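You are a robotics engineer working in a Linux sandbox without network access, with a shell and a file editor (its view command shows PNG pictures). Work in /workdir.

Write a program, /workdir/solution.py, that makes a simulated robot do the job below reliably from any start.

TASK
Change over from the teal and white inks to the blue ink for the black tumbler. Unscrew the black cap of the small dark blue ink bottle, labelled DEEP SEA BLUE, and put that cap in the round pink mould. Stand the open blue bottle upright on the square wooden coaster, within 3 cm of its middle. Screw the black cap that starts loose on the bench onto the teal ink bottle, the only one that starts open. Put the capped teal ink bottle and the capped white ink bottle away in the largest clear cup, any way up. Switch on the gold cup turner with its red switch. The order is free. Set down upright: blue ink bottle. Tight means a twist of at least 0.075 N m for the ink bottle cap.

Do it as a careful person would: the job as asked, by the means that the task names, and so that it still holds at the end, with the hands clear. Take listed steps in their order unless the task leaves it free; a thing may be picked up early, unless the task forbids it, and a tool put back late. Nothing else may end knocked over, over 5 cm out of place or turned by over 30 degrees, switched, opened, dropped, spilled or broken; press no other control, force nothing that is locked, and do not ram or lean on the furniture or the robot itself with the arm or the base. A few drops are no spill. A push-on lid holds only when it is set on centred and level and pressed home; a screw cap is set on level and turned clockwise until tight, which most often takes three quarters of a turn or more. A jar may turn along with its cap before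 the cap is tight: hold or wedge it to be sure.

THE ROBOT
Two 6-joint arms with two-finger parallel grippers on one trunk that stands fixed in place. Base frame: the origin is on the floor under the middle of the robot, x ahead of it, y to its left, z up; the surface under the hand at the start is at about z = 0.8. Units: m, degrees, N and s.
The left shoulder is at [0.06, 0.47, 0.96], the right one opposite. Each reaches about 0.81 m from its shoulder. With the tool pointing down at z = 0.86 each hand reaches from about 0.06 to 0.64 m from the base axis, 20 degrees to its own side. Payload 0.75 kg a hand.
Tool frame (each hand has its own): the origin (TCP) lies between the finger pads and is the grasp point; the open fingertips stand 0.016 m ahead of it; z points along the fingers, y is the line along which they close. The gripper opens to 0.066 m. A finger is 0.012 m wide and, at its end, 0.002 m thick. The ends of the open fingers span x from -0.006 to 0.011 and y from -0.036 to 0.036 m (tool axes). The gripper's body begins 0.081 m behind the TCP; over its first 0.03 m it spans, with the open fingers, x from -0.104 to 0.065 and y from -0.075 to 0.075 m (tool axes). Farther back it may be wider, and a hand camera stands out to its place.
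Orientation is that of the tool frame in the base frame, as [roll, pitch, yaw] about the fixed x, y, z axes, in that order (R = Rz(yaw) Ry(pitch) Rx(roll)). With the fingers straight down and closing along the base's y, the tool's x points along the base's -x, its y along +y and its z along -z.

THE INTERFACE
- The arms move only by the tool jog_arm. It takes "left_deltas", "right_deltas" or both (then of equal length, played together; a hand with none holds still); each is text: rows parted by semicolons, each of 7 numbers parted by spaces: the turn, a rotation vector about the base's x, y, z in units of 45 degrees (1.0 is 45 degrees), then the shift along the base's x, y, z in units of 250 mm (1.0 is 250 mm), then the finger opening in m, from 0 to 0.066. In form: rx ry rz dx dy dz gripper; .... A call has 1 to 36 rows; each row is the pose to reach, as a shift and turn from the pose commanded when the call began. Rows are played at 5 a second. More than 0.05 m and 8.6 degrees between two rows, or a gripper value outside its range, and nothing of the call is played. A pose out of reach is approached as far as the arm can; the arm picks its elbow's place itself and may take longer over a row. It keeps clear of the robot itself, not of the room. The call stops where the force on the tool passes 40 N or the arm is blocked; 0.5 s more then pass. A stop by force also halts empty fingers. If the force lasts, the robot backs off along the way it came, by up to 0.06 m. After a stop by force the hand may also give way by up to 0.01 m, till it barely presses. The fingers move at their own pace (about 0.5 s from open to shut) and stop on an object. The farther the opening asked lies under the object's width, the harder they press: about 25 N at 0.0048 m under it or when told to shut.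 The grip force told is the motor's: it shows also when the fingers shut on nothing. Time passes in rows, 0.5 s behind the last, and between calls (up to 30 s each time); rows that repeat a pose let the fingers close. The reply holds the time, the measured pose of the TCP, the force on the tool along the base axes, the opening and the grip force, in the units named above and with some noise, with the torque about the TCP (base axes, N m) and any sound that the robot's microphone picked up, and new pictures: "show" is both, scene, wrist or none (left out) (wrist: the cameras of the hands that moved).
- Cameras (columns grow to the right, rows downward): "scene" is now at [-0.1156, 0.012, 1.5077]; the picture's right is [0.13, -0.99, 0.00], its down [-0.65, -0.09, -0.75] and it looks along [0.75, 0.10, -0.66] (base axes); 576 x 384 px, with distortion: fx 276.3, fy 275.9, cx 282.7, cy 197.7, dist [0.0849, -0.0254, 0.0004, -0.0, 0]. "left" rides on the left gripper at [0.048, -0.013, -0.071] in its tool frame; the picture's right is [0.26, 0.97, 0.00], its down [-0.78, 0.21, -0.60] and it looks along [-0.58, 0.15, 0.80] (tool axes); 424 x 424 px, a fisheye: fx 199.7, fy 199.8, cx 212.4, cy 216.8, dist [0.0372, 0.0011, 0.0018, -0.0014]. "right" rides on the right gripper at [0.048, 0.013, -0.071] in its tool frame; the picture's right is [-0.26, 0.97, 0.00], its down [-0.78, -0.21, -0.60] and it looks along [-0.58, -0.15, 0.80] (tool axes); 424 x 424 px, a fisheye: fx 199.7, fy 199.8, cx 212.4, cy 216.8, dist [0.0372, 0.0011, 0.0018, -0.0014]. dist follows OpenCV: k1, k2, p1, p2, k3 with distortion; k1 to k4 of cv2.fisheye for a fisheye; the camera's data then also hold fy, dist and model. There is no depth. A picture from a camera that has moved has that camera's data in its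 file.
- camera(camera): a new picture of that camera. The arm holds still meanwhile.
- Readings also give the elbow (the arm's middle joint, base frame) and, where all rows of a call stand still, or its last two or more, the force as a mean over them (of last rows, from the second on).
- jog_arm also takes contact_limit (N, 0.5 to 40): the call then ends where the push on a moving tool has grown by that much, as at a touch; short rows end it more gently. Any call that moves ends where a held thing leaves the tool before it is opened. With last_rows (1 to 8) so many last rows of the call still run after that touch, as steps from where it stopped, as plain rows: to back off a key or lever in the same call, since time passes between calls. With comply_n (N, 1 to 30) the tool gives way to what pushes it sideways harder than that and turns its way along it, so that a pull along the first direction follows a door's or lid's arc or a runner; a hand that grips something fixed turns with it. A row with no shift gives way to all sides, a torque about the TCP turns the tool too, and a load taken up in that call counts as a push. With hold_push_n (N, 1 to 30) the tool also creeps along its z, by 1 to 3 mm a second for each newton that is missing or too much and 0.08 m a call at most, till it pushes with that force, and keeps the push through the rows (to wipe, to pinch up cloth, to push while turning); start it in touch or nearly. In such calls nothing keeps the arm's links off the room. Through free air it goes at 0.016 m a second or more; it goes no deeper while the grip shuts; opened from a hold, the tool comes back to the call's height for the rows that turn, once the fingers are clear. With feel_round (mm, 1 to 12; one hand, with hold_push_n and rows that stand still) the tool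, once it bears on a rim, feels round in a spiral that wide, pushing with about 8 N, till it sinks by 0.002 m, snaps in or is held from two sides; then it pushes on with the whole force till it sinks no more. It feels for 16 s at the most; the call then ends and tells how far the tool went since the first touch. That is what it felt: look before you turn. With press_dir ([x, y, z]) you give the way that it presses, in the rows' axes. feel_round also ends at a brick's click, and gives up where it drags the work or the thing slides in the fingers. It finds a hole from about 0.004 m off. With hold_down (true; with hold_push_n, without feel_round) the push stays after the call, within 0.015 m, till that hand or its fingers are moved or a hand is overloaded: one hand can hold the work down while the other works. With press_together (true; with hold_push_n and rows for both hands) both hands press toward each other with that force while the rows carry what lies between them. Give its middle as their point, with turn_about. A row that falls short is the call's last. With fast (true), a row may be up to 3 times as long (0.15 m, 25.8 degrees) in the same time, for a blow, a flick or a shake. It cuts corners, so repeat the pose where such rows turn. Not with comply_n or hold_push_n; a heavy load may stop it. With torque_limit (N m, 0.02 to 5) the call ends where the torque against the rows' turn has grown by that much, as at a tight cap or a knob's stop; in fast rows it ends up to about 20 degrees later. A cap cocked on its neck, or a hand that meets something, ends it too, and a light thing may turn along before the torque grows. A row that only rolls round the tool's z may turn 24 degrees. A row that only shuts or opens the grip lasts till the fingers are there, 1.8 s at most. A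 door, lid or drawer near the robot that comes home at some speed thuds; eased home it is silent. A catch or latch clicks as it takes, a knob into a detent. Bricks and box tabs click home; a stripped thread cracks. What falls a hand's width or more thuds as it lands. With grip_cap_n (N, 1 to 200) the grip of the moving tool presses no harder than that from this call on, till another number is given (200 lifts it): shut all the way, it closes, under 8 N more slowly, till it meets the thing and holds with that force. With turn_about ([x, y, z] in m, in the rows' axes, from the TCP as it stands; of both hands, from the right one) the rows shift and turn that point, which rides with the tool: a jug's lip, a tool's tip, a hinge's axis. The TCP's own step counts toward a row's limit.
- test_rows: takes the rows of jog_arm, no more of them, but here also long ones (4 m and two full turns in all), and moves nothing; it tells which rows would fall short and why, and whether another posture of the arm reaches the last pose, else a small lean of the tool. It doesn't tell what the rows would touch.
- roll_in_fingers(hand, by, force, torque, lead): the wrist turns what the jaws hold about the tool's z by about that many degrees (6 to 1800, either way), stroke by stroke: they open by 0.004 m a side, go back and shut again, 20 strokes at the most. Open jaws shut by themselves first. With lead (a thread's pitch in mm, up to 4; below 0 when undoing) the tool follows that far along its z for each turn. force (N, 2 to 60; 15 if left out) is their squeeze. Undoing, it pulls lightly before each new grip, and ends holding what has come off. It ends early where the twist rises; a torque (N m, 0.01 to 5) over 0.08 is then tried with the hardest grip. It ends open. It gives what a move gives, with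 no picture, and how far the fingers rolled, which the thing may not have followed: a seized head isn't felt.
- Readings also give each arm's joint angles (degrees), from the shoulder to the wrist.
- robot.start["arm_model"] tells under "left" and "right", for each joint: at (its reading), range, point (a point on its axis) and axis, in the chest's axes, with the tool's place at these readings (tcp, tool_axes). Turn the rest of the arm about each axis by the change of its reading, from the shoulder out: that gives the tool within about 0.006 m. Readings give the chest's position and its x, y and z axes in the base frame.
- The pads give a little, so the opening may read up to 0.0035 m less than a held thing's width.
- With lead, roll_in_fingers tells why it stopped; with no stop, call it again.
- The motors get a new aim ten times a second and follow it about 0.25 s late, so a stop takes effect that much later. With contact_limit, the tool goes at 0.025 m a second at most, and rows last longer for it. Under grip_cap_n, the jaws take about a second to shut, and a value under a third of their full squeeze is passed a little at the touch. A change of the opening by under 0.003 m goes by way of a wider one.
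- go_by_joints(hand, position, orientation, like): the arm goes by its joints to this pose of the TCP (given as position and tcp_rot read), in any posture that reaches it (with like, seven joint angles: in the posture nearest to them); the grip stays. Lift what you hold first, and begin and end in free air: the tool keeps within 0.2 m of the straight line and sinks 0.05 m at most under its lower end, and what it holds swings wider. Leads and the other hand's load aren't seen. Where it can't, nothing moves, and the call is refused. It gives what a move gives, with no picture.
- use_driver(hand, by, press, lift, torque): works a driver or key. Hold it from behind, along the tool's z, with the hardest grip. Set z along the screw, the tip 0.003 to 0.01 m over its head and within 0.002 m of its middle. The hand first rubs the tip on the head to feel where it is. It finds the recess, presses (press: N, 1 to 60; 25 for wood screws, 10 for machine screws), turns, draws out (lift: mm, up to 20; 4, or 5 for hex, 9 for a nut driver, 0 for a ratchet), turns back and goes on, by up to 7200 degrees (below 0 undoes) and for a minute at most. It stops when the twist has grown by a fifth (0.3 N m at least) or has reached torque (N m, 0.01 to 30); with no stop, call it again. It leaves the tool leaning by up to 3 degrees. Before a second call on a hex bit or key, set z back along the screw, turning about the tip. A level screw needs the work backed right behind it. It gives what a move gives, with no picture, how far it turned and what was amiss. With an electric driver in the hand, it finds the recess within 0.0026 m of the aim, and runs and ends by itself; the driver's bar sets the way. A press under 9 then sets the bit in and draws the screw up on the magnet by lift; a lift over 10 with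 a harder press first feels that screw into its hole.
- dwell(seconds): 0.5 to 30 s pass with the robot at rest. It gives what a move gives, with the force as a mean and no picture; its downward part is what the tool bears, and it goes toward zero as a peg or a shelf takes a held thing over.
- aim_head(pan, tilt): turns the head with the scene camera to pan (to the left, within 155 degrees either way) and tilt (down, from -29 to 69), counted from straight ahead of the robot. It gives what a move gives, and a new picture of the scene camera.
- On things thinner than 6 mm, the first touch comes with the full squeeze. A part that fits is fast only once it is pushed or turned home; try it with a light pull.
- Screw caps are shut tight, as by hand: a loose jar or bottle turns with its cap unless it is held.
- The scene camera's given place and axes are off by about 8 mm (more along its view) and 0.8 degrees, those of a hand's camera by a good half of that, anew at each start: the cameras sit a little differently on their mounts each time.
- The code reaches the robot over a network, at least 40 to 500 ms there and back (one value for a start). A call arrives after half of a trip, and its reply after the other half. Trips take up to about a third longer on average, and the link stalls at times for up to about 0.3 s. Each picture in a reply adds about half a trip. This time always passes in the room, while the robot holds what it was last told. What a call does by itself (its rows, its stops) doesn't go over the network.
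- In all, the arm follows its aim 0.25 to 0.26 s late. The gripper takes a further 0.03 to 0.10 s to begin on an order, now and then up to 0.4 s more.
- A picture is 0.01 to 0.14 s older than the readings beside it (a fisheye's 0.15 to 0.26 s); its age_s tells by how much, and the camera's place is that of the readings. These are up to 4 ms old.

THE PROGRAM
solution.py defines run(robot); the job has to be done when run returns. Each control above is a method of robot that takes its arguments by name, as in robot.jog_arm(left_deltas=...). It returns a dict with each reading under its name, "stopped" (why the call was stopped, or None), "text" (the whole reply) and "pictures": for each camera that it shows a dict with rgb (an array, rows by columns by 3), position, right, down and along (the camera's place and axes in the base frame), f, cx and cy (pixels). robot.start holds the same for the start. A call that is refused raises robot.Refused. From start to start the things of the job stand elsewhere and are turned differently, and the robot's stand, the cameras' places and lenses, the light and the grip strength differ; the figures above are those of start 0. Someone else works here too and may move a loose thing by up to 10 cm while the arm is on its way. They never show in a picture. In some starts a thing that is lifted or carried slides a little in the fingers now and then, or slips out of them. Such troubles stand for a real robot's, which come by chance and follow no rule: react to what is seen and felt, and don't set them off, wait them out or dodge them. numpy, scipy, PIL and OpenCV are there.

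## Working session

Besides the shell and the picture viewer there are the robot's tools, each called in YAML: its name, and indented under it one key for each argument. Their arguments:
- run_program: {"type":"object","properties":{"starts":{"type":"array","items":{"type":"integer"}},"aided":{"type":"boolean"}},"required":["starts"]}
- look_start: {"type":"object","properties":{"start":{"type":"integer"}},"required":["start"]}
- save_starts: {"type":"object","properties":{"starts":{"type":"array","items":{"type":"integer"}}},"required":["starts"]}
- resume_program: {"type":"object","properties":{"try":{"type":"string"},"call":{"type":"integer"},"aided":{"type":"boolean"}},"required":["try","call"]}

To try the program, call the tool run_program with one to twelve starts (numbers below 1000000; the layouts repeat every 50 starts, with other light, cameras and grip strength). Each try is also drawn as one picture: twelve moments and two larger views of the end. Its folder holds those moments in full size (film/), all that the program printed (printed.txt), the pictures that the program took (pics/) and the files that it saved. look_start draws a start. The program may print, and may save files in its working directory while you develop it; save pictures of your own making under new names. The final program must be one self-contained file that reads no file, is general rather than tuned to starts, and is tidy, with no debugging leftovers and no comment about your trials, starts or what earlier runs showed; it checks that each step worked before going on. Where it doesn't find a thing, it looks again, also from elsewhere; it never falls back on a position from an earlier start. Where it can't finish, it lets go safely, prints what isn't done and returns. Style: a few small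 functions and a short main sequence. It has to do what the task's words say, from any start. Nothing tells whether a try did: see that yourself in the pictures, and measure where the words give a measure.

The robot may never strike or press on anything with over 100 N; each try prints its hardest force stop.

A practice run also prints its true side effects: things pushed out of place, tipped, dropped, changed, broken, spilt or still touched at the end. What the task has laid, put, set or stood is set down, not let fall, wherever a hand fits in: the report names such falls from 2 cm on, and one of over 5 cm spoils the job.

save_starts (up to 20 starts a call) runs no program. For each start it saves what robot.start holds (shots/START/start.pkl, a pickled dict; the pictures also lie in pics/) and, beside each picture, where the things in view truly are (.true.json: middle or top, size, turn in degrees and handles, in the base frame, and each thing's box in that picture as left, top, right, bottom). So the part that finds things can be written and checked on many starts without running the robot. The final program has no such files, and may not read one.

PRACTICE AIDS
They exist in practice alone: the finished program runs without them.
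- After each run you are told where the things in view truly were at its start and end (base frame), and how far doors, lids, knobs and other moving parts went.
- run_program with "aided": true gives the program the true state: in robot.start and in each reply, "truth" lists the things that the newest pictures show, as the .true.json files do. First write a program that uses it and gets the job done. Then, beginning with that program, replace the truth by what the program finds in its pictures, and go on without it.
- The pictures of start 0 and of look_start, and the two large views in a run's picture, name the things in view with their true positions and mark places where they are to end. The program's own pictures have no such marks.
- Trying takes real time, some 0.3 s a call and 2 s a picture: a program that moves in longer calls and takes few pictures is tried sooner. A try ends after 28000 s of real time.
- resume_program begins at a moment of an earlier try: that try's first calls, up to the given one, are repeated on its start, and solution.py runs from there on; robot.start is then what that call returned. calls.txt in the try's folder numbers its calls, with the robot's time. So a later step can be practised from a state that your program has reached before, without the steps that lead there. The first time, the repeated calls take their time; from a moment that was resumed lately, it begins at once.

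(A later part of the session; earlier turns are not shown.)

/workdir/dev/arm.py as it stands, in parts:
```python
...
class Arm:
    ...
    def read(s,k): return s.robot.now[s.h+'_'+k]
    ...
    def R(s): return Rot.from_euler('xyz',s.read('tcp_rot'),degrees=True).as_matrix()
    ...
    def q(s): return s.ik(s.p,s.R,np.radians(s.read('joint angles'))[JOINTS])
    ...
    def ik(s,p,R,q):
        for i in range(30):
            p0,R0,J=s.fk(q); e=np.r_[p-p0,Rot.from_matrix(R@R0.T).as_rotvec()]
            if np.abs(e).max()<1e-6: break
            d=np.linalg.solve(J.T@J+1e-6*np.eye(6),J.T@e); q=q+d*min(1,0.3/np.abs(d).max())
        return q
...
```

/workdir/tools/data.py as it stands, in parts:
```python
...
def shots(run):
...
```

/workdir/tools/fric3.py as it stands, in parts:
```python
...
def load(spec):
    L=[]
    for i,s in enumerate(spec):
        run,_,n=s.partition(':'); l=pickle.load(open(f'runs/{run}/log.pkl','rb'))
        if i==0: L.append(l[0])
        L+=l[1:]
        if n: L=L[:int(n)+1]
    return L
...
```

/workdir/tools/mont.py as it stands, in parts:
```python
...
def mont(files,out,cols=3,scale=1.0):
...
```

View /workdir/view/a.png

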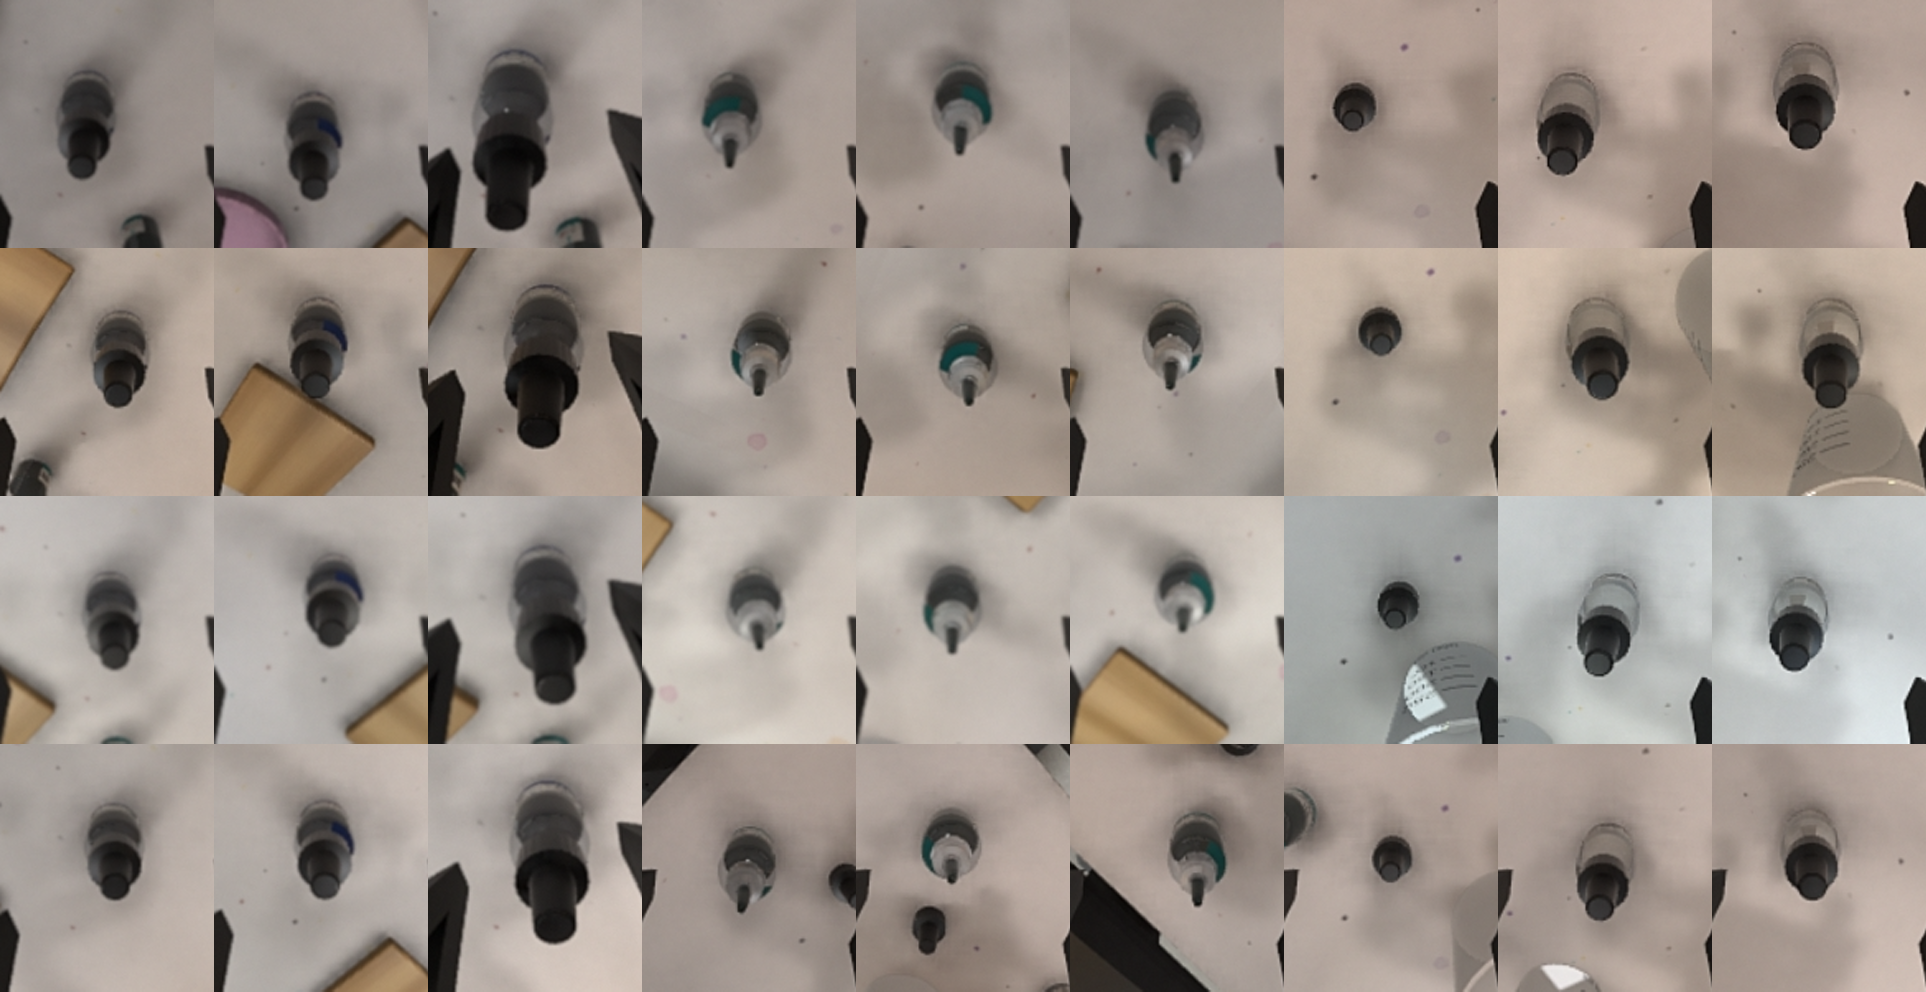

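```bash
cd /workdir && ls && ls dev tools runs && cat dev/arm.py
```

```text
dev
pics
runs
shots
solution.py
start0
tools
view
dev:
arm.py
base.py
e1.py
e2.py
e3.py
e4.py
e5.py
e6.py
e7.py
e8.py
e9.py
kin.py

runs:
002_start1
004_start0
005_start0
005_start5
006_start2
007_start2
008_start2
009_start2
010_start2
011_start2
011_start3
012_start1
012_start12
012_start26
012_start5

tools:
data.py
fric.py
fric2.py
fric3.py
lay.py
mont.py
import numpy as np, cv2, pickle, json
from scipy.spatial.transform import Rotation as Rot
np.set_printoptions(precision=4,suppress=True,linewidth=200)
JOINTS=[0,1,3,4,5,6]
SLACK=np.radians([0.15,0.85,0.33,0.12,0.15,0.15]); SAG=np.radians([0,-0.6,-0.55,0,0,0]); RELAX=0.3
def tool_axes(heading, tilt=0.0, roll=0.0):
    return Rot.from_euler('ZYZ',[heading,180-tilt,roll],degrees=True).as_matrix()
class Log:
    def __init__(s,robot):
        robot.start.setdefault('arm_model',MODEL); s.robot=robot; s.start=robot.start; s.Refused=robot.Refused; s.log=[('start',{},robot.start)]; s.now=dict(robot.start)
    def __getattr__(s,name):
        def f(**k):
            r=getattr(s.robot,name)(**k); s.log.append((name,k,r)); s.now.update(r)
            if r.get('stopped'): print('STOP',len(s.log)-1,name,r['stopped'])
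            return r
        return f
    def dump(s): pickle.dump(s.log,open('log.pkl','wb'))
class Arm:
    def __init__(s,robot,h):
        s.robot=robot; s.h=h; start=robot.start
        m=start['arm_model'][h]
        s.at=np.radians(m['at'])[JOINTS]; s.pt=np.array(m['point'])[JOINTS]+start['chest position']
        s.ax=np.array(m['axis'])[JOINTS]; s.ax/=np.linalg.norm(s.ax,axis=1)[:,None]
        s.tcp=np.array(m['tcp'])+start['chest position']; s.R0=Rot.from_matrix(np.array(m['tool_axes']).T).as_matrix()
        s.slack=SLACK.copy(); s.sag=SAG.copy(); s.opening=0.066; s.aim=s.p,s.R
    def read(s,k): return s.robot.now[s.h+'_'+k]
    @property
    def p(s): return np.array(s.read('position'))
    @property
    def R(s): return Rot.from_euler('xyz',s.read('tcp_rot'),degrees=True).as_matrix()
    @property
    def q(s): return s.ik(s.p,s.R,np.radians(s.read('joint angles'))[JOINTS])
    def radial(s,p): return np.degrees(np.arctan2(p[1]-s.pt[0,1],p[0]-s.pt[0,0]))
    def fk(s,q):
        R=np.eye(3); t=np.zeros(3); A=[];P=[]
        for a,p,Q in zip(s.ax,s.pt,Rot.from_rotvec(s.ax*(q-s.at)[:,None]).as_matrix()):
            A.append(R@a);P.append(R@p+t)
            t=t+R@(p-Q@p); R=R@Q
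        p=R@s.tcp+t; A=np.array(A)
        return p,R@s.R0,np.vstack([np.cross(A,p-np.array(P)).T,A.T])
    def ik(s,p,R,q):
        for i in range(30):
            p0,R0,J=s.fk(q); e=np.r_[p-p0,Rot.from_matrix(R@R0.T).as_rotvec()]
            if np.abs(e).max()<1e-6: break
            d=np.linalg.solve(J.T@J+1e-6*np.eye(6),J.T@e); q=q+d*min(1,0.3/np.abs(d).max())
        return q
    def play(s,poses,**k):
        p0,R0=s.aim
        t='; '.join(' '.join(f'{v:.6f}' for v in [*(Rot.from_matrix(R@R0.T).as_rotvec(degrees=True)/45),*((p-p0)/0.25),s.opening]) for p,R in poses)
        r=s.robot.jog_arm(**{s.h+'_deltas':t},**k)
        s.aim=poses[-1]
        return r
    def step(s,p,R,pace=0.025,hold=2,relax=RELAX,**k):
        p0,R0,q0=s.p,s.R,s.q
        d=np.r_[p-p0,Rot.from_matrix(R@R0.T).as_rotvec()]
        n=int(min(33-hold,max(1,np.ceil(np.linalg.norm(d[:3])/pace),np.ceil(np.linalg.norm(d[3:])/(pace*4)))))
        poses=[];q=q0;way=np.zeros(6)
        for a in np.arange(1,n+1)/n:
            qn=s.ik(p0+a*d[:3],Rot.from_rotvec(a*d[3:]).as_matrix()@R0,q)
            way=np.clip((qn-q)/np.radians(0.05),-1,1); q=qn
            poses.append(s.fk(q+s.sag+way*s.slack)[:2])
        r=s.play(poses+poses[-1:]*hold+[s.fk(q+s.sag+way*s.slack*relax)[:2]],**k)
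        miss=q-s.q
        if DEBUG>1: print('     dq',np.degrees(q-q0).round(2),'miss',np.degrees(miss).round(2),'slack',np.degrees(s.slack).round(2)[1:3],'sag',np.degrees(s.sag).round(2)[1:3])
        sure=(np.abs(way)==1)&(not r['stopped'])
        s.sag=s.sag+0.35*miss*sure
        s.slack=np.clip(s.slack+0.35*miss*way*sure,0.3*SLACK,2*SLACK)
        return r
    def move(s,p,R=None,tol=0.001,tries=4,**k):
        p=np.array(p,float); R=s.R if R is None else R
        for i in range(tries):
            r=s.step(p,R,**k)
            e=np.linalg.norm(s.p-p); a=Rot.from_matrix(s.R@R.T).magnitude()
            if DEBUG: print('  ',s.h,i,np.round((s.p-p)*1000,1),round(np.degrees(a),2))
            if r['stopped'] or (e<tol and a<tol*10): break
        return r
    def grip(s,w,**k):
        s.opening=w
        return s.play([s.aim]*3,**k)
    def swing(s,p,R,like):
        r=s.robot.go_by_joints(hand=s.h,position=list(map(float,p)),orientation=Rot.from_matrix(R).as_euler('xyz',degrees=True).tolist(),like=like)
        s.aim=np.array(p,float),R
        return r
    def spin(s,deg,rise=0.0,rate=20,**k):
        p,R=s.aim; n=int(np.ceil(abs(deg)/rate))
        return s.play([(p+[0,0,rise*t],R@Rot.from_euler('z',deg*t,degrees=True).as_matrix()) for t in np.arange(1,n+1)/n],**k)
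    def pic(s): return s.robot.camera(camera=s.h)['pictures'][s.h]
DEBUG=True
def tr(robot,tag=''):
    print(tag,len(robot.log)-1,[(t['name'][:8],t['centre'],t.get('tilt'),t.get('yaw')) for t in robot.now['truth'] if ('ink' in t['name']) and t['centre'][0]<0.55 and (t['centre'][2]>0.88 or t.get('tilt'))])
def truth(r,name):
    return [t for t in r['truth'] if t['name']==name]
MODEL={'left': {'at': [49.43, 7.43, 0.0, 59.06, 0.06, 114.02, 49.31], 'range': [[-175.0, 175.0], [-104.0, 70.0], [0.0, 0.0], [2.0, 178.0], [-175.0, 175.0], [-105.0, 126.0], [-175.0, 175.0]], 'point': [[0.06, 0.47, -0.048], [0.06, 0.47, 0.0], [0.06, 0.47, 0.0], [0.1236, 0.3957, 0.2898], [0.2429, 0.2563, 0.3695], [0.3026, 0.1867, 0.4094], [0.3019, 0.1873, 0.3047]], 'axis': [[0.0, 0.0, -1.0], [0.7596, 0.6504, 0.0], [0.0, 0.0, 0.0], [0.7596, 0.6504, 0.0], [-0.5964, 0.6966, -0.3988], [0.7599, 0.6501, -0.0009], [0.0065, -0.0063, 1.0]], 'slides': [False, False, False, False, False, False, False], 'tcp': [0.3013, 0.1879, 0.2097], 'tool_axes': [[-1.0, 0.0018, 0.0058], [0.0018, 1.0, 0.0063], [-0.0057, 0.0063, -1.0]]}, 'right': {'at': [0.04, -19.23, 0.0, 90.77, 0.03, 108.91, 0.08], 'range': [[-175.0, 175.0], [-104.0, 70.0], [0.0, 0.0], [2.0, 178.0], [-175.0, 175.0], [-105.0, 126.0], [-175.0, 175.0]], 'point': [[0.06, -0.47, -0.0481], [0.06, -0.47, 0.0], [0.06, -0.47, 0.0], [0.0174, -0.47, 0.3029], [0.2072, -0.4699, 0.3662], [0.302, -0.4698, 0.3979], [0.3012, -0.4698, 0.2931]], 'axis': [[0.0, 0.0, 1.0], [-0.0007, 1.0, 0.0], [0.0, 0.0, 0.0], [-0.0007, 1.0, 0.0], [0.9485, 0.0007, 0.3166], [-0.0008, 1.0, 0.0005], [-0.0079, 0.0005, -1.0]], 'slides': [False, False, False, False, False, False, False], 'tcp': [0.3005, -0.4697, 0.1981], 'tool_axes': [[-1.0, 0.0014, 0.0071], [0.0014, 1.0, 0.0004], [-0.0071, 0.0005, -1.0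]]}}
import warnings; warnings.simplefilter('ignore')
def st(a,tag=''):
    print(tag,len(a.robot.log)-1,a.h,a.p,'j7',a.read('joint angles')[6],'w',a.read('gripper_width'),a.read('gripper_force'),'F',a.read('ft_force'),'M',a.read('moment'),'t',a.robot.now['clock'])
def rel(robot,tag='',name='blue ink bottle'):
    T=robot.now['truth']; b=[t for t in T if t['name']==name]; c=[t for t in T if t['name']=='ink bottle cap' and t['centre'][2]>0.9]
    if b and c: print('   REL',tag,len(robot.log)-1,'bottle',b[0]['centre'],b[0]['tilt'],b[0]['yaw'],'cap-bottle',np.round((np.array(c[0]['centre'])-b[0]['centre'])*1000),c[0]['tilt'],c[0]['yaw'])
    else: print('   REL',tag,b,c)
```

```bash
cd /workdir && cat dev/e9.py && cat tools/data.py tools/mont.py
```

```text
def run(robot):
    global DEBUG; DEBUG=0
    robot=Log(robot); L=Arm(robot,'left'); R=Arm(robot,'right')
    def T(n,loose=False):
        for nm,k,r in robot.log[::-1]:
            c=[t['centre'] for t in r.get('truth',[]) if t['name']==n and (not loose or t['centre'][2]<0.83)]
            if c: return np.array(c[0])
    def shot(a,tag):
        a.pic(); robot.log[-1][1]['tag']=tag
    def go(a,p,z,roll=0,tilt=0):
        p=np.array([p[0],p[1],z]); r=np.hypot(*(p-a.pt[0])[:2])
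        a.move(p,tool_axes(a.radial(p),tilt,roll),tries=2,tol=0.002,pace=0.03)
    def series(a,name,p,z1,z2,z3):
        go(a,p,z1); shot(a,name+'_hi')
        go(a,p,z2); shot(a,name+'_0')
        a.spin(-90); shot(a,name+'_m'); a.spin(180); shot(a,name+'_p'); a.spin(-90)
        if z3: a.opening=0.05; go(a,p,z3); shot(a,name+'_lo')
        a.opening=0.066; go(a,p,0.98)
    def park(a):
        p=np.array([0.30,a.pt[0,1],1.12]); a.swing(p,tool_axes(0),[0,-20,0,90,0,109,0])
    try:
        park(L); park(R); robot.aim_head(pan=0,tilt=52); robot.log[-1][1]['tag']='scene'
        go(R,[0.30,-0.22],1.05); shot(R,'survey')
        series(R,'blue',T('blue ink bottle'),1.0,0.92,0.875)
        go(R,T('coaster mould'),0.98); shot(R,'mould')
        go(R,T('wooden coaster'),0.98); shot(R,'coaster')
        t=T('teal ink bottle'); a=min((L,R),key=lambda a:np.hypot(*(t-a.pt[0])[:2]))
        if a is R: series(R,'teal',t,0.98,0.92,0)
        park(R)
        go(L,[0.30,0.22],1.05); shot(L,'survey')
        if a is L: series(L,'teal',t,0.98,0.92,0)
        series(L,'cap',T('ink bottle cap',True),0.98,0.91,0)
        series(L,'white',T('white ink bottle'),1.0,0.92,0)
        go(L,T('large mixing cup'),1.0); shot(L,'cup'); go(L,T('large mixing cup'),1.0,90); shot(L,'cup_p')
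        s=T('turner switch'); go(L,s-[0.1,0,0],1.06,0,30); shot(L,'switch_far')
        go(L,s-[0.01,0,0],1.0,0,35); shot(L,'switch')
    finally: robot.dump()
import pickle,glob,cv2,numpy as np,sys
sys.path.insert(0,'/workdir/tools')
from mont import mont
from scipy.spatial.transform import Rotation as Rot
def shots(run):
    L=pickle.load(open(f'/workdir/runs/{run}/log.pkl','rb')); now={}; out={}; known={}
    for i,(n,k,r) in enumerate(L):
        now.update(r)
        for t in r.get('truth',[]):
            nm=t['name']
            if nm=='ink bottle cap':
                if t['centre'][2]<0.83: nm='cap'
                else: continue
            known[nm]=t
        if 'tag' in k:
            c=k.get('camera','scene'); tag=k['tag']+('_'+c[0] if k['tag']=='survey' else '')
            out[tag]=dict(pic=r['pictures'][c],cam=c,now=dict(now),truth=dict(known),i=i)
    return out
def bgr(s): return s['pic']['rgb'][:,:,::-1].copy()
import sys,cv2,numpy as np
def mont(files,out,cols=3,scale=1.0):
    ims=[cv2.imread(f) if isinstance(f,str) else f for f in files]
    ims=[cv2.resize(i,None,fx=scale,fy=scale,interpolation=cv2.INTER_CUBIC) for i in ims]
    h=max(i.shape[0] for i in ims);w=max(i.shape[1] for i in ims)
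    rows=(len(ims)+cols-1)//cols
    M=np.zeros((rows*h,cols*w,3),np.uint8)
    for k,i in enumerate(ims):
        M[k//cols*h:k//cols*h+i.shape[0],k%cols*w:k%cols*w+i.shape[1]]=i
    cv2.imwrite(out,M)
if __name__=='__main__':
    mont(sys.argv[4:],sys.argv[1],int(sys.argv[2]),float(sys.argv[3]))
```

View /workdir/start0/pics/000_scene.png

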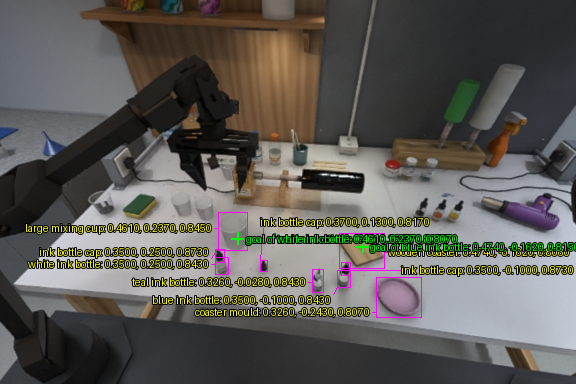

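```bash
cd /workdir && python -c "
from tools.data import *
S=shots('012_start1')
print(list(S))
mont([bgr(S[k]) for k in ['survey_r','blue_hi','blue_0','blue_lo','teal_hi','teal_0','cap_0','white_0','cup']],'view/a.png',3,1.2)
s=S['scene']; cv2.imwrite('view/b.png',cv2.resize(bgr(s),None,fx=2.5,fy=2.5,interpolation=cv2.INTER_CUBIC))
"
```

```text
['scene', 'survey_r', 'blue_hi', 'blue_0', 'blue_m', 'blue_p', 'blue_lo', 'mould', 'coaster', 'teal_hi', 'teal_0', 'teal_m', 'teal_p', 'survey_l', 'cap_hi', 'cap_0', 'cap_m', 'cap_p', 'white_hi', 'white_0', 'white_m', 'white_p', 'cup', 'cup_p', 'switch_far', 'switch']
```

View /workdir/view/a.png

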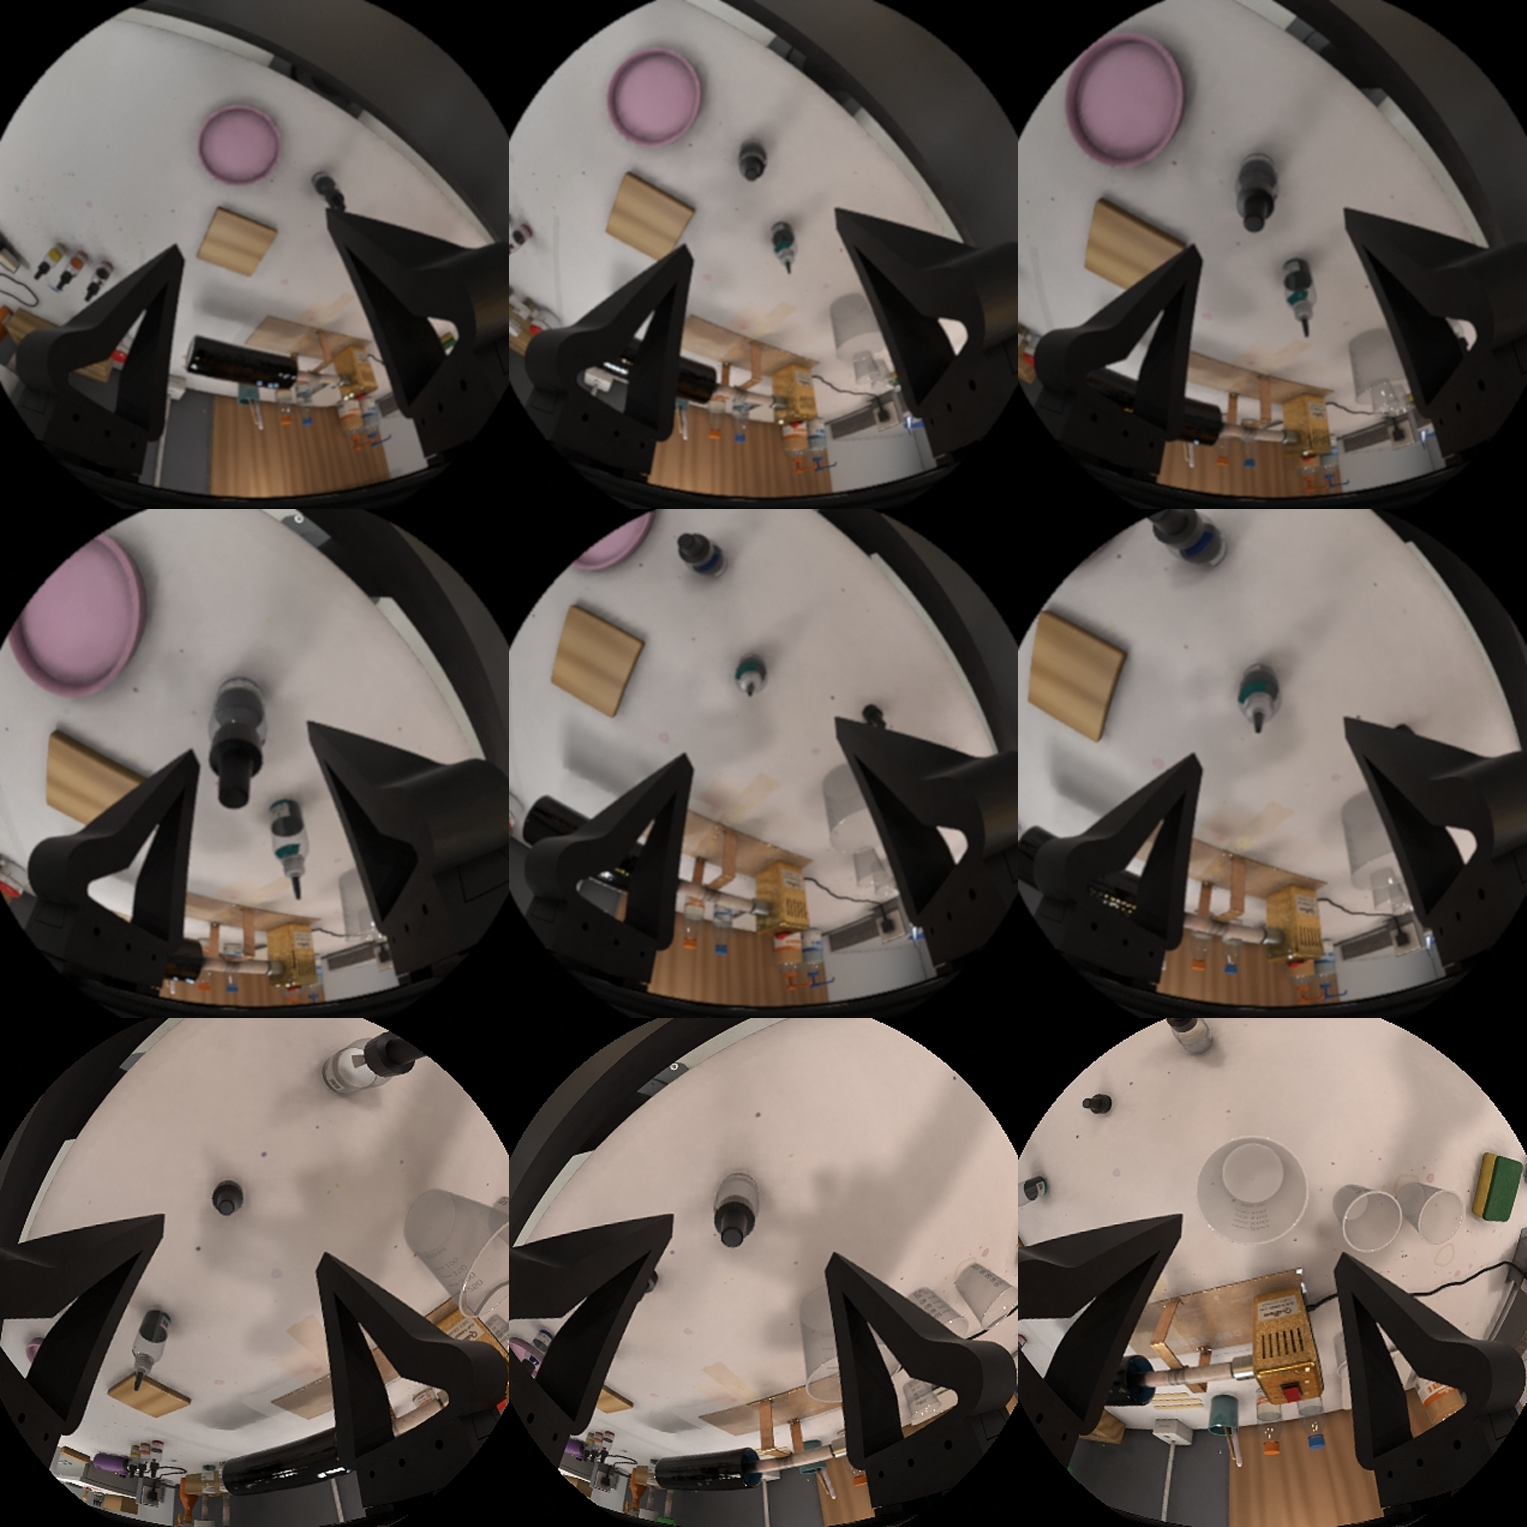

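View /workdir/view/b.png

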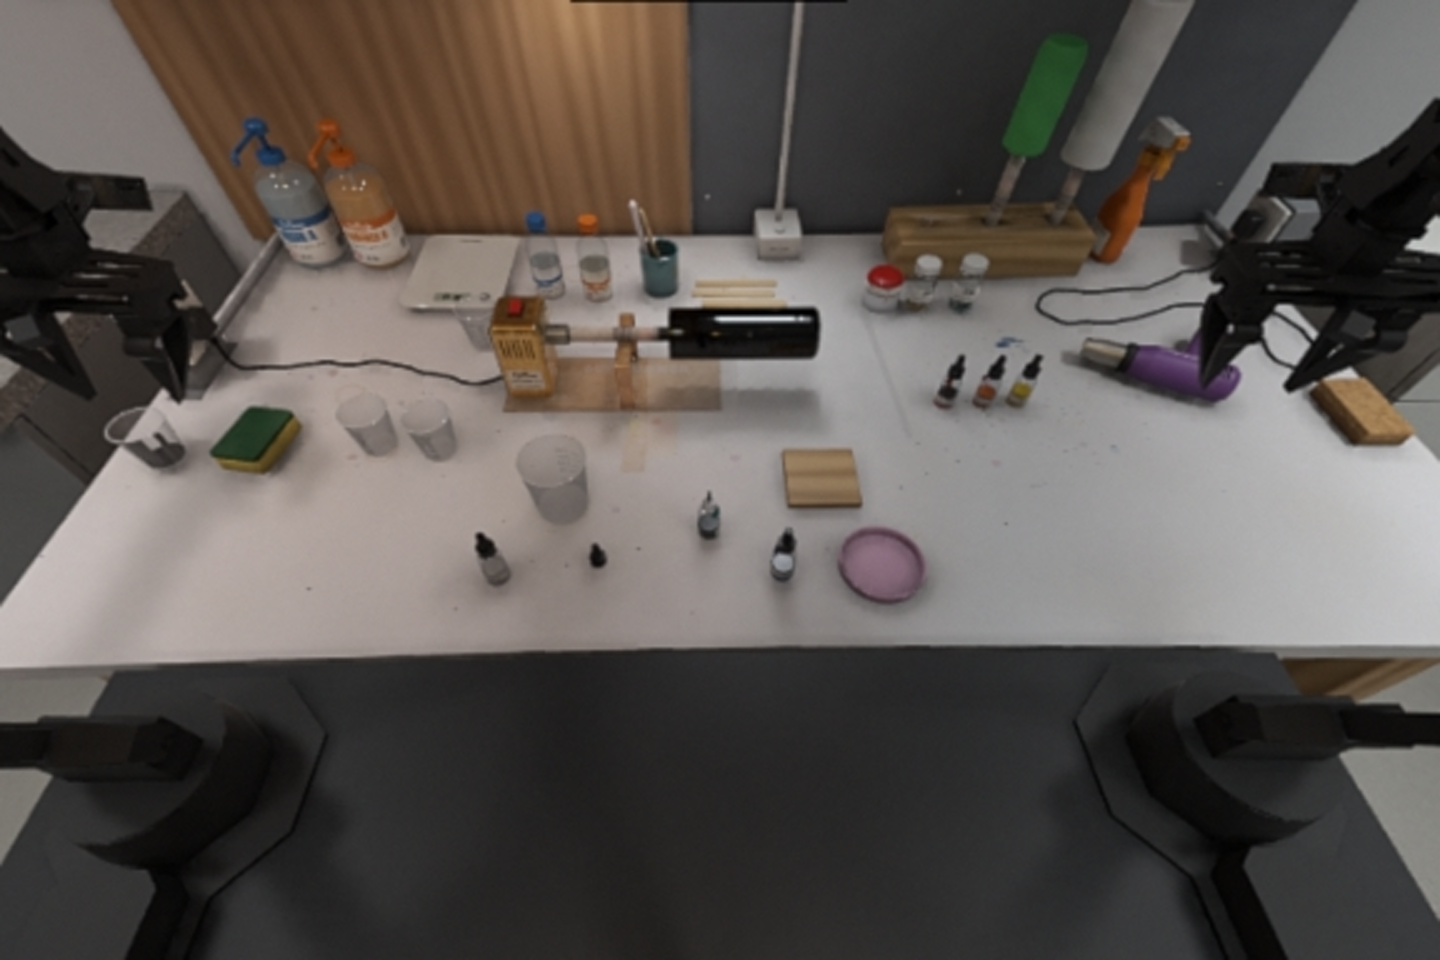

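```bash
cd /workdir && cat tools/fric3.py; python - <<'E'
import pickle
L=pickle.load(open('runs/012_start1/log.pkl','rb'))
print(L[10][2]['text'])
print(L[10][2]['truth'][:2])
E
```

```text
import sys
exec(open('dev/arm.py').read())
np.set_printoptions(formatter={'float':lambda x:'%6.2f'%x})
def load(spec):
    L=[]
    for i,s in enumerate(spec):
        run,_,n=s.partition(':'); l=pickle.load(open(f'runs/{run}/log.pkl','rb'))
        if i==0: L.append(l[0])
        L+=l[1:]
        if n: L=L[:int(n)+1]
    return L
if __name__=='__main__':
  h=sys.argv[1]; L=load(sys.argv[2:])
  class F: start=L[0][2]; now=dict(L[0][2])
  a=Arm(F,h); pc=a.p; Rc=tool_axes(0); qp=qcp=a.q
  for i,(n,k,r) in enumerate(L):
    F.now.update(r)
    if h+'_deltas' in k:
        v=np.array(k[h+'_deltas'].split(';')[-1].split(),float)
        pc=pc+v[3:6]*.25;Rc=Rot.from_rotvec(v[:3]*45,degrees=True).as_matrix()@Rc
    elif n=='go_by_joints' and k['hand']==h:
        pc=np.array(k['position']);Rc=Rot.from_euler('xyz',k['orientation'],degrees=True).as_matrix()
    else: continue
    q=a.q; qc=a.ik(pc,Rc,q); s=[1,2,4]
    J=a.fk(q)[2]; tau=J[:3].T@np.array(a.read('ft_force'))
    print('%2d'%i,'dc',np.degrees(qc-qcp)[s],'dq',np.degrees(q-qp)[s],'e',np.degrees(qc-q)[:5],'tau',tau[s]); qp=q;qcp=qc
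clock: 13.2
left_position: [0.3026, 0.4698, 1.1143]
left_tcp_rot: [180.0, -1.5, -179.8]
left_ft_force: [7.0, -1.5, 4.1]
left_moment: [0.06, 0.21, 0.05]
left_gripper_width: 0.066
left_gripper_force: 0.1
left_joint angles: [0.1, -20.2, 0.0, 100.2, 0.0, 101.5, 0.2]
left_elbow: [0.0105, 0.4692, 1.2611]
right_position: [0.2992, -0.0997, 0.9203]
right_tcp_rot: [179.9, 0.0, -33.3]
right_ft_force: [-7.0, -10.5, -1.5]
right_moment: [0.29, -0.1, -0.01]
right_gripper_width: 0.0662
right_gripper_force: 0.0
right_joint angles: [57.1, 20.1, 0.0, 89.6, 0.0, 70.4, -89.6]
right_elbow: [0.1475, -0.3376, 1.2226]
right joints allow a turn about the tool's z of: [260.0, -80.0]
chest position: [-0.0001, -0.0, 0.9601]
chest axes: [[1.0, 0.0, 0.0], [0.0, 1.0, 0.0], [0.0, 0.0, 1.0]]
head pan, tilt: [-0.1, 51.9]
[{'name': 'blue ink bottle', 'centre': [0.3, -0.1, 0.843], 'size': [0.029, 0.029, 0.086], 'yaw': -90.0, 'tilt': 0, 'foot_top_z': [0.8, 0.886]}, {'name': 'coaster mould', 'centre': [0.306, -0.224, 0.807], 'size': [0.106, 0.105, 0.014], 'yaw': 2.0, 'tilt': 0, 'foot_top_z': [0.8, 0.814]}]
```

```bash
cd /workdir && cat > tools/fric4.py <<'E'
import sys,glob
exec(open('dev/arm.py').read())
def data(run,h):
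    L=pickle.load(open(f'{run}/log.pkl','rb'))
    class F: start=L[0][2]; now=dict(L[0][2])
    a=Arm(F,h); pc=a.p; Rc=a.R; qp=a.q; out=[]
    for i,(n,k,r) in enumerate(L):
        F.now.update(r)
        if h+'_deltas' in k:
            rows=np.array([x.split() for x in k[h+'_deltas'].split(';')],float)
            P=[(pc+v[3:6]*.25,Rot.from_rotvec(v[:3]*45,degrees=True).as_matrix()@Rc) for v in rows]
            pc,Rc=P[-1]; q=a.q
            if len(P)>=3 and np.allclose(rows[-2],rows[-3]) and not r.get('stopped'):
                qc=a.ik(*P[-2],q); el=np.array(a.read('elbow')); w=a.p-a.R[:,2]*0.2
                out.append(np.r_[np.degrees(q-qp),np.degrees(qc-q),np.hypot(*(el-a.pt[0])[:2])*np.sign(q[1]+.2),np.hypot(*(w-a.pt[0])[:2]),np.hypot(*(a.p-a.pt[0])[:2]),np.degrees(q)])
            qp=q
        elif n=='go_by_joints' and k['hand']==h:
            pc=np.array(k['position']);Rc=Rot.from_euler('xyz',k['orientation'],degrees=True).as_matrix(); qp=a.q
    return np.array(out)
if __name__=='__main__':
  for run in sys.argv[1:]:
    for h in ['left','right']:
        D=data(run,h)
        if len(D)<8: continue
        s=f'{run[5:]:12s} {h:5s} n={len(D)}'
        for j in (1,2):
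            m=np.abs(D[:,j])>0.15; d=D[m]; w=np.sign(d[:,j])
            x=(d[:,13]-0.45) if j==1 else (d[:,13]-d[:,12]-0.28)
            A=np.c_[np.ones(len(d)),x,w,w*x]; c=np.linalg.lstsq(A,d[:,6+j],rcond=None)[0]
            s+=f' | j{j} sag {c[0]:.2f} {c[1]:+.1f}x slack {c[2]:.2f} {c[3]:+.1f}x rms {np.std(A@c-d[:,6+j]):.2f}'
        for j in (0,3,4,5):
            m=np.abs(D[:,j])>0.1; d=D[m]; w=np.sign(d[:,j])
            if len(d)<4: continue
            A=np.c_[np.ones(len(d)),w]; c=np.linalg.lstsq(A,d[:,6+j],rcond=None)[0]
            s+=f' | j{j} {c[0]:.2f} {c[1]:.2f} ({np.std(A@c-d[:,6+j]):.2f})'
        print(s)
E
python tools/fric4.py runs/011* runs/012*
```

```text
011_start2   left  n=17 | j1 sag 0.63 -24.4x slack 3.18 -20.2x rms 0.21 | j2 sag -1.01 +31.6x slack -0.82 +57.5x rms 0.27 | j0 0.03 0.02 (0.08) | j3 -0.09 0.00 (0.01) | j4 0.02 0.06 (0.22) | j5 0.01 0.07 (0.11)
011_start2   right n=17 | j1 sag -1.28 +3.9x slack 1.11 +8.8x rms 0.11 | j2 sag -0.43 +0.9x slack 0.25 +12.4x rms 0.13 | j0 -0.01 0.19 (0.05) | j3 0.06 0.02 (0.09) | j4 0.05 0.13 (0.13) | j5 0.02 0.07 (0.17)
011_start3   left  n=17 | j1 sag -4.09 +26.4x slack -1.76 +31.8x rms 0.16 | j2 sag -0.84 +23.6x slack -0.42 +32.9x rms 0.30 | j0 -0.01 0.06 (0.02) | j3 -0.01 -0.07 (0.05) | j4 0.05 -0.03 (0.20) | j5 -0.04 0.11 (0.12)
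011_start3   right n=17 | j1 sag -1.25 +8.3x slack 1.15 +12.1x rms 0.08 | j2 sag -0.21 -12.6x slack 0.22 +14.7x rms 0.13 | j0 0.00 0.11 (0.11) | j3 0.03 0.01 (0.11) | j4 -0.01 0.19 (0.12) | j5 0.07 0.13 (0.14)
012_start1   left  n=18 | j1 sag -0.86 +1.0x slack 0.71 -2.5x rms 0.55 | j2 sag -0.18 -14.7x slack 0.22 +7.5x rms 0.22 | j0 0.08 0.12 (0.13) | j3 -0.07 0.01 (0.18) | j4 -0.07 0.12 (0.24) | j5 0.13 0.04 (0.15)
012_start1   right n=14 | j1 sag -1.15 -2.2x slack 1.06 +2.0x rms 0.19 | j2 sag -0.34 -15.7x slack 0.26 +3.8x rms 0.20 | j0 0.07 0.07 (0.08) | j3 -0.09 0.01 (0.02) | j4 0.11 0.06 (0.16) | j5 -0.02 0.03 (0.13)
012_start12  left  n=17 | j1 sag -1.20 -1.9x slack 0.88 -2.2x rms 0.58 | j2 sag 0.87 -77.2x slack -0.71 +65.6x rms 0.29 | j0 -0.05 0.11 (0.06) | j3 0.10 -0.03 (0.09) | j4 -0.09 0.03 (0.36) | j5 -0.11 0.06 (0.14)
012_start12  right n=15 | j1 sag -1.13 -6.5x slack 0.84 +5.2x rms 0.41 | j2 sag -0.29 -7.4x slack 0.22 -6.9x rms 0.18 | j0 -0.11 0.12 (0.09) | j3 0.03 -0.01 (0.05) | j4 -0.08 0.10 (0.21) | j5 -0.03 -0.05 (0.12)
012_start26  left  n=21 | j1 sag -0.77 +0.4x slack 0.84 -1.2x rms 0.47 | j2 sag -0.62 +3.1x slack 0.33 -2.2x rms 0.19 | j0 -0.04 0.13 (0.13) | j3 0.08 -0.02 (0.03) | j4 0.07 0.04 (0.16) | j5 -0.00 0.02 (0.18)
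012_start26  right n=10 | j1 sag -1.04 -1.6x slack 0.88 +0.7x rms 0.11 | j2 sag -1.16 +49.7x slack 1.38 -34.8x rms 0.14 | j0 0.02 0.12 (0.12) | j4 -0.02 0.21 (0.19) | j5 0.01 -0.08 (0.19)
012_start5   left  n=17 | j1 sag -1.15 -1.9x slack 1.13 +1.1x rms 0.17 | j2 sag -1.01 +35.2x slack 0.90 -31.7x rms 0.18 | j0 -0.12 0.00 (0.19) | j3 -0.07 -0.06 (0.11) | j4 -0.07 0.16 (0.24) | j5 0.01 0.13 (0.22)
012_start5   right n=16 | j1 sag -1.18 -2.6x slack 1.21 +0.9x rms 0.23 | j2 sag -0.29 -3.9x slack 0.30 +20.4x rms 0.32 | j0 -0.00 0.03 (0.14) | j3 -0.08 -0.02 (0.12) | j4 0.02 0.14 (0.28) | j5 -0.19 -0.07 (0.09)
```

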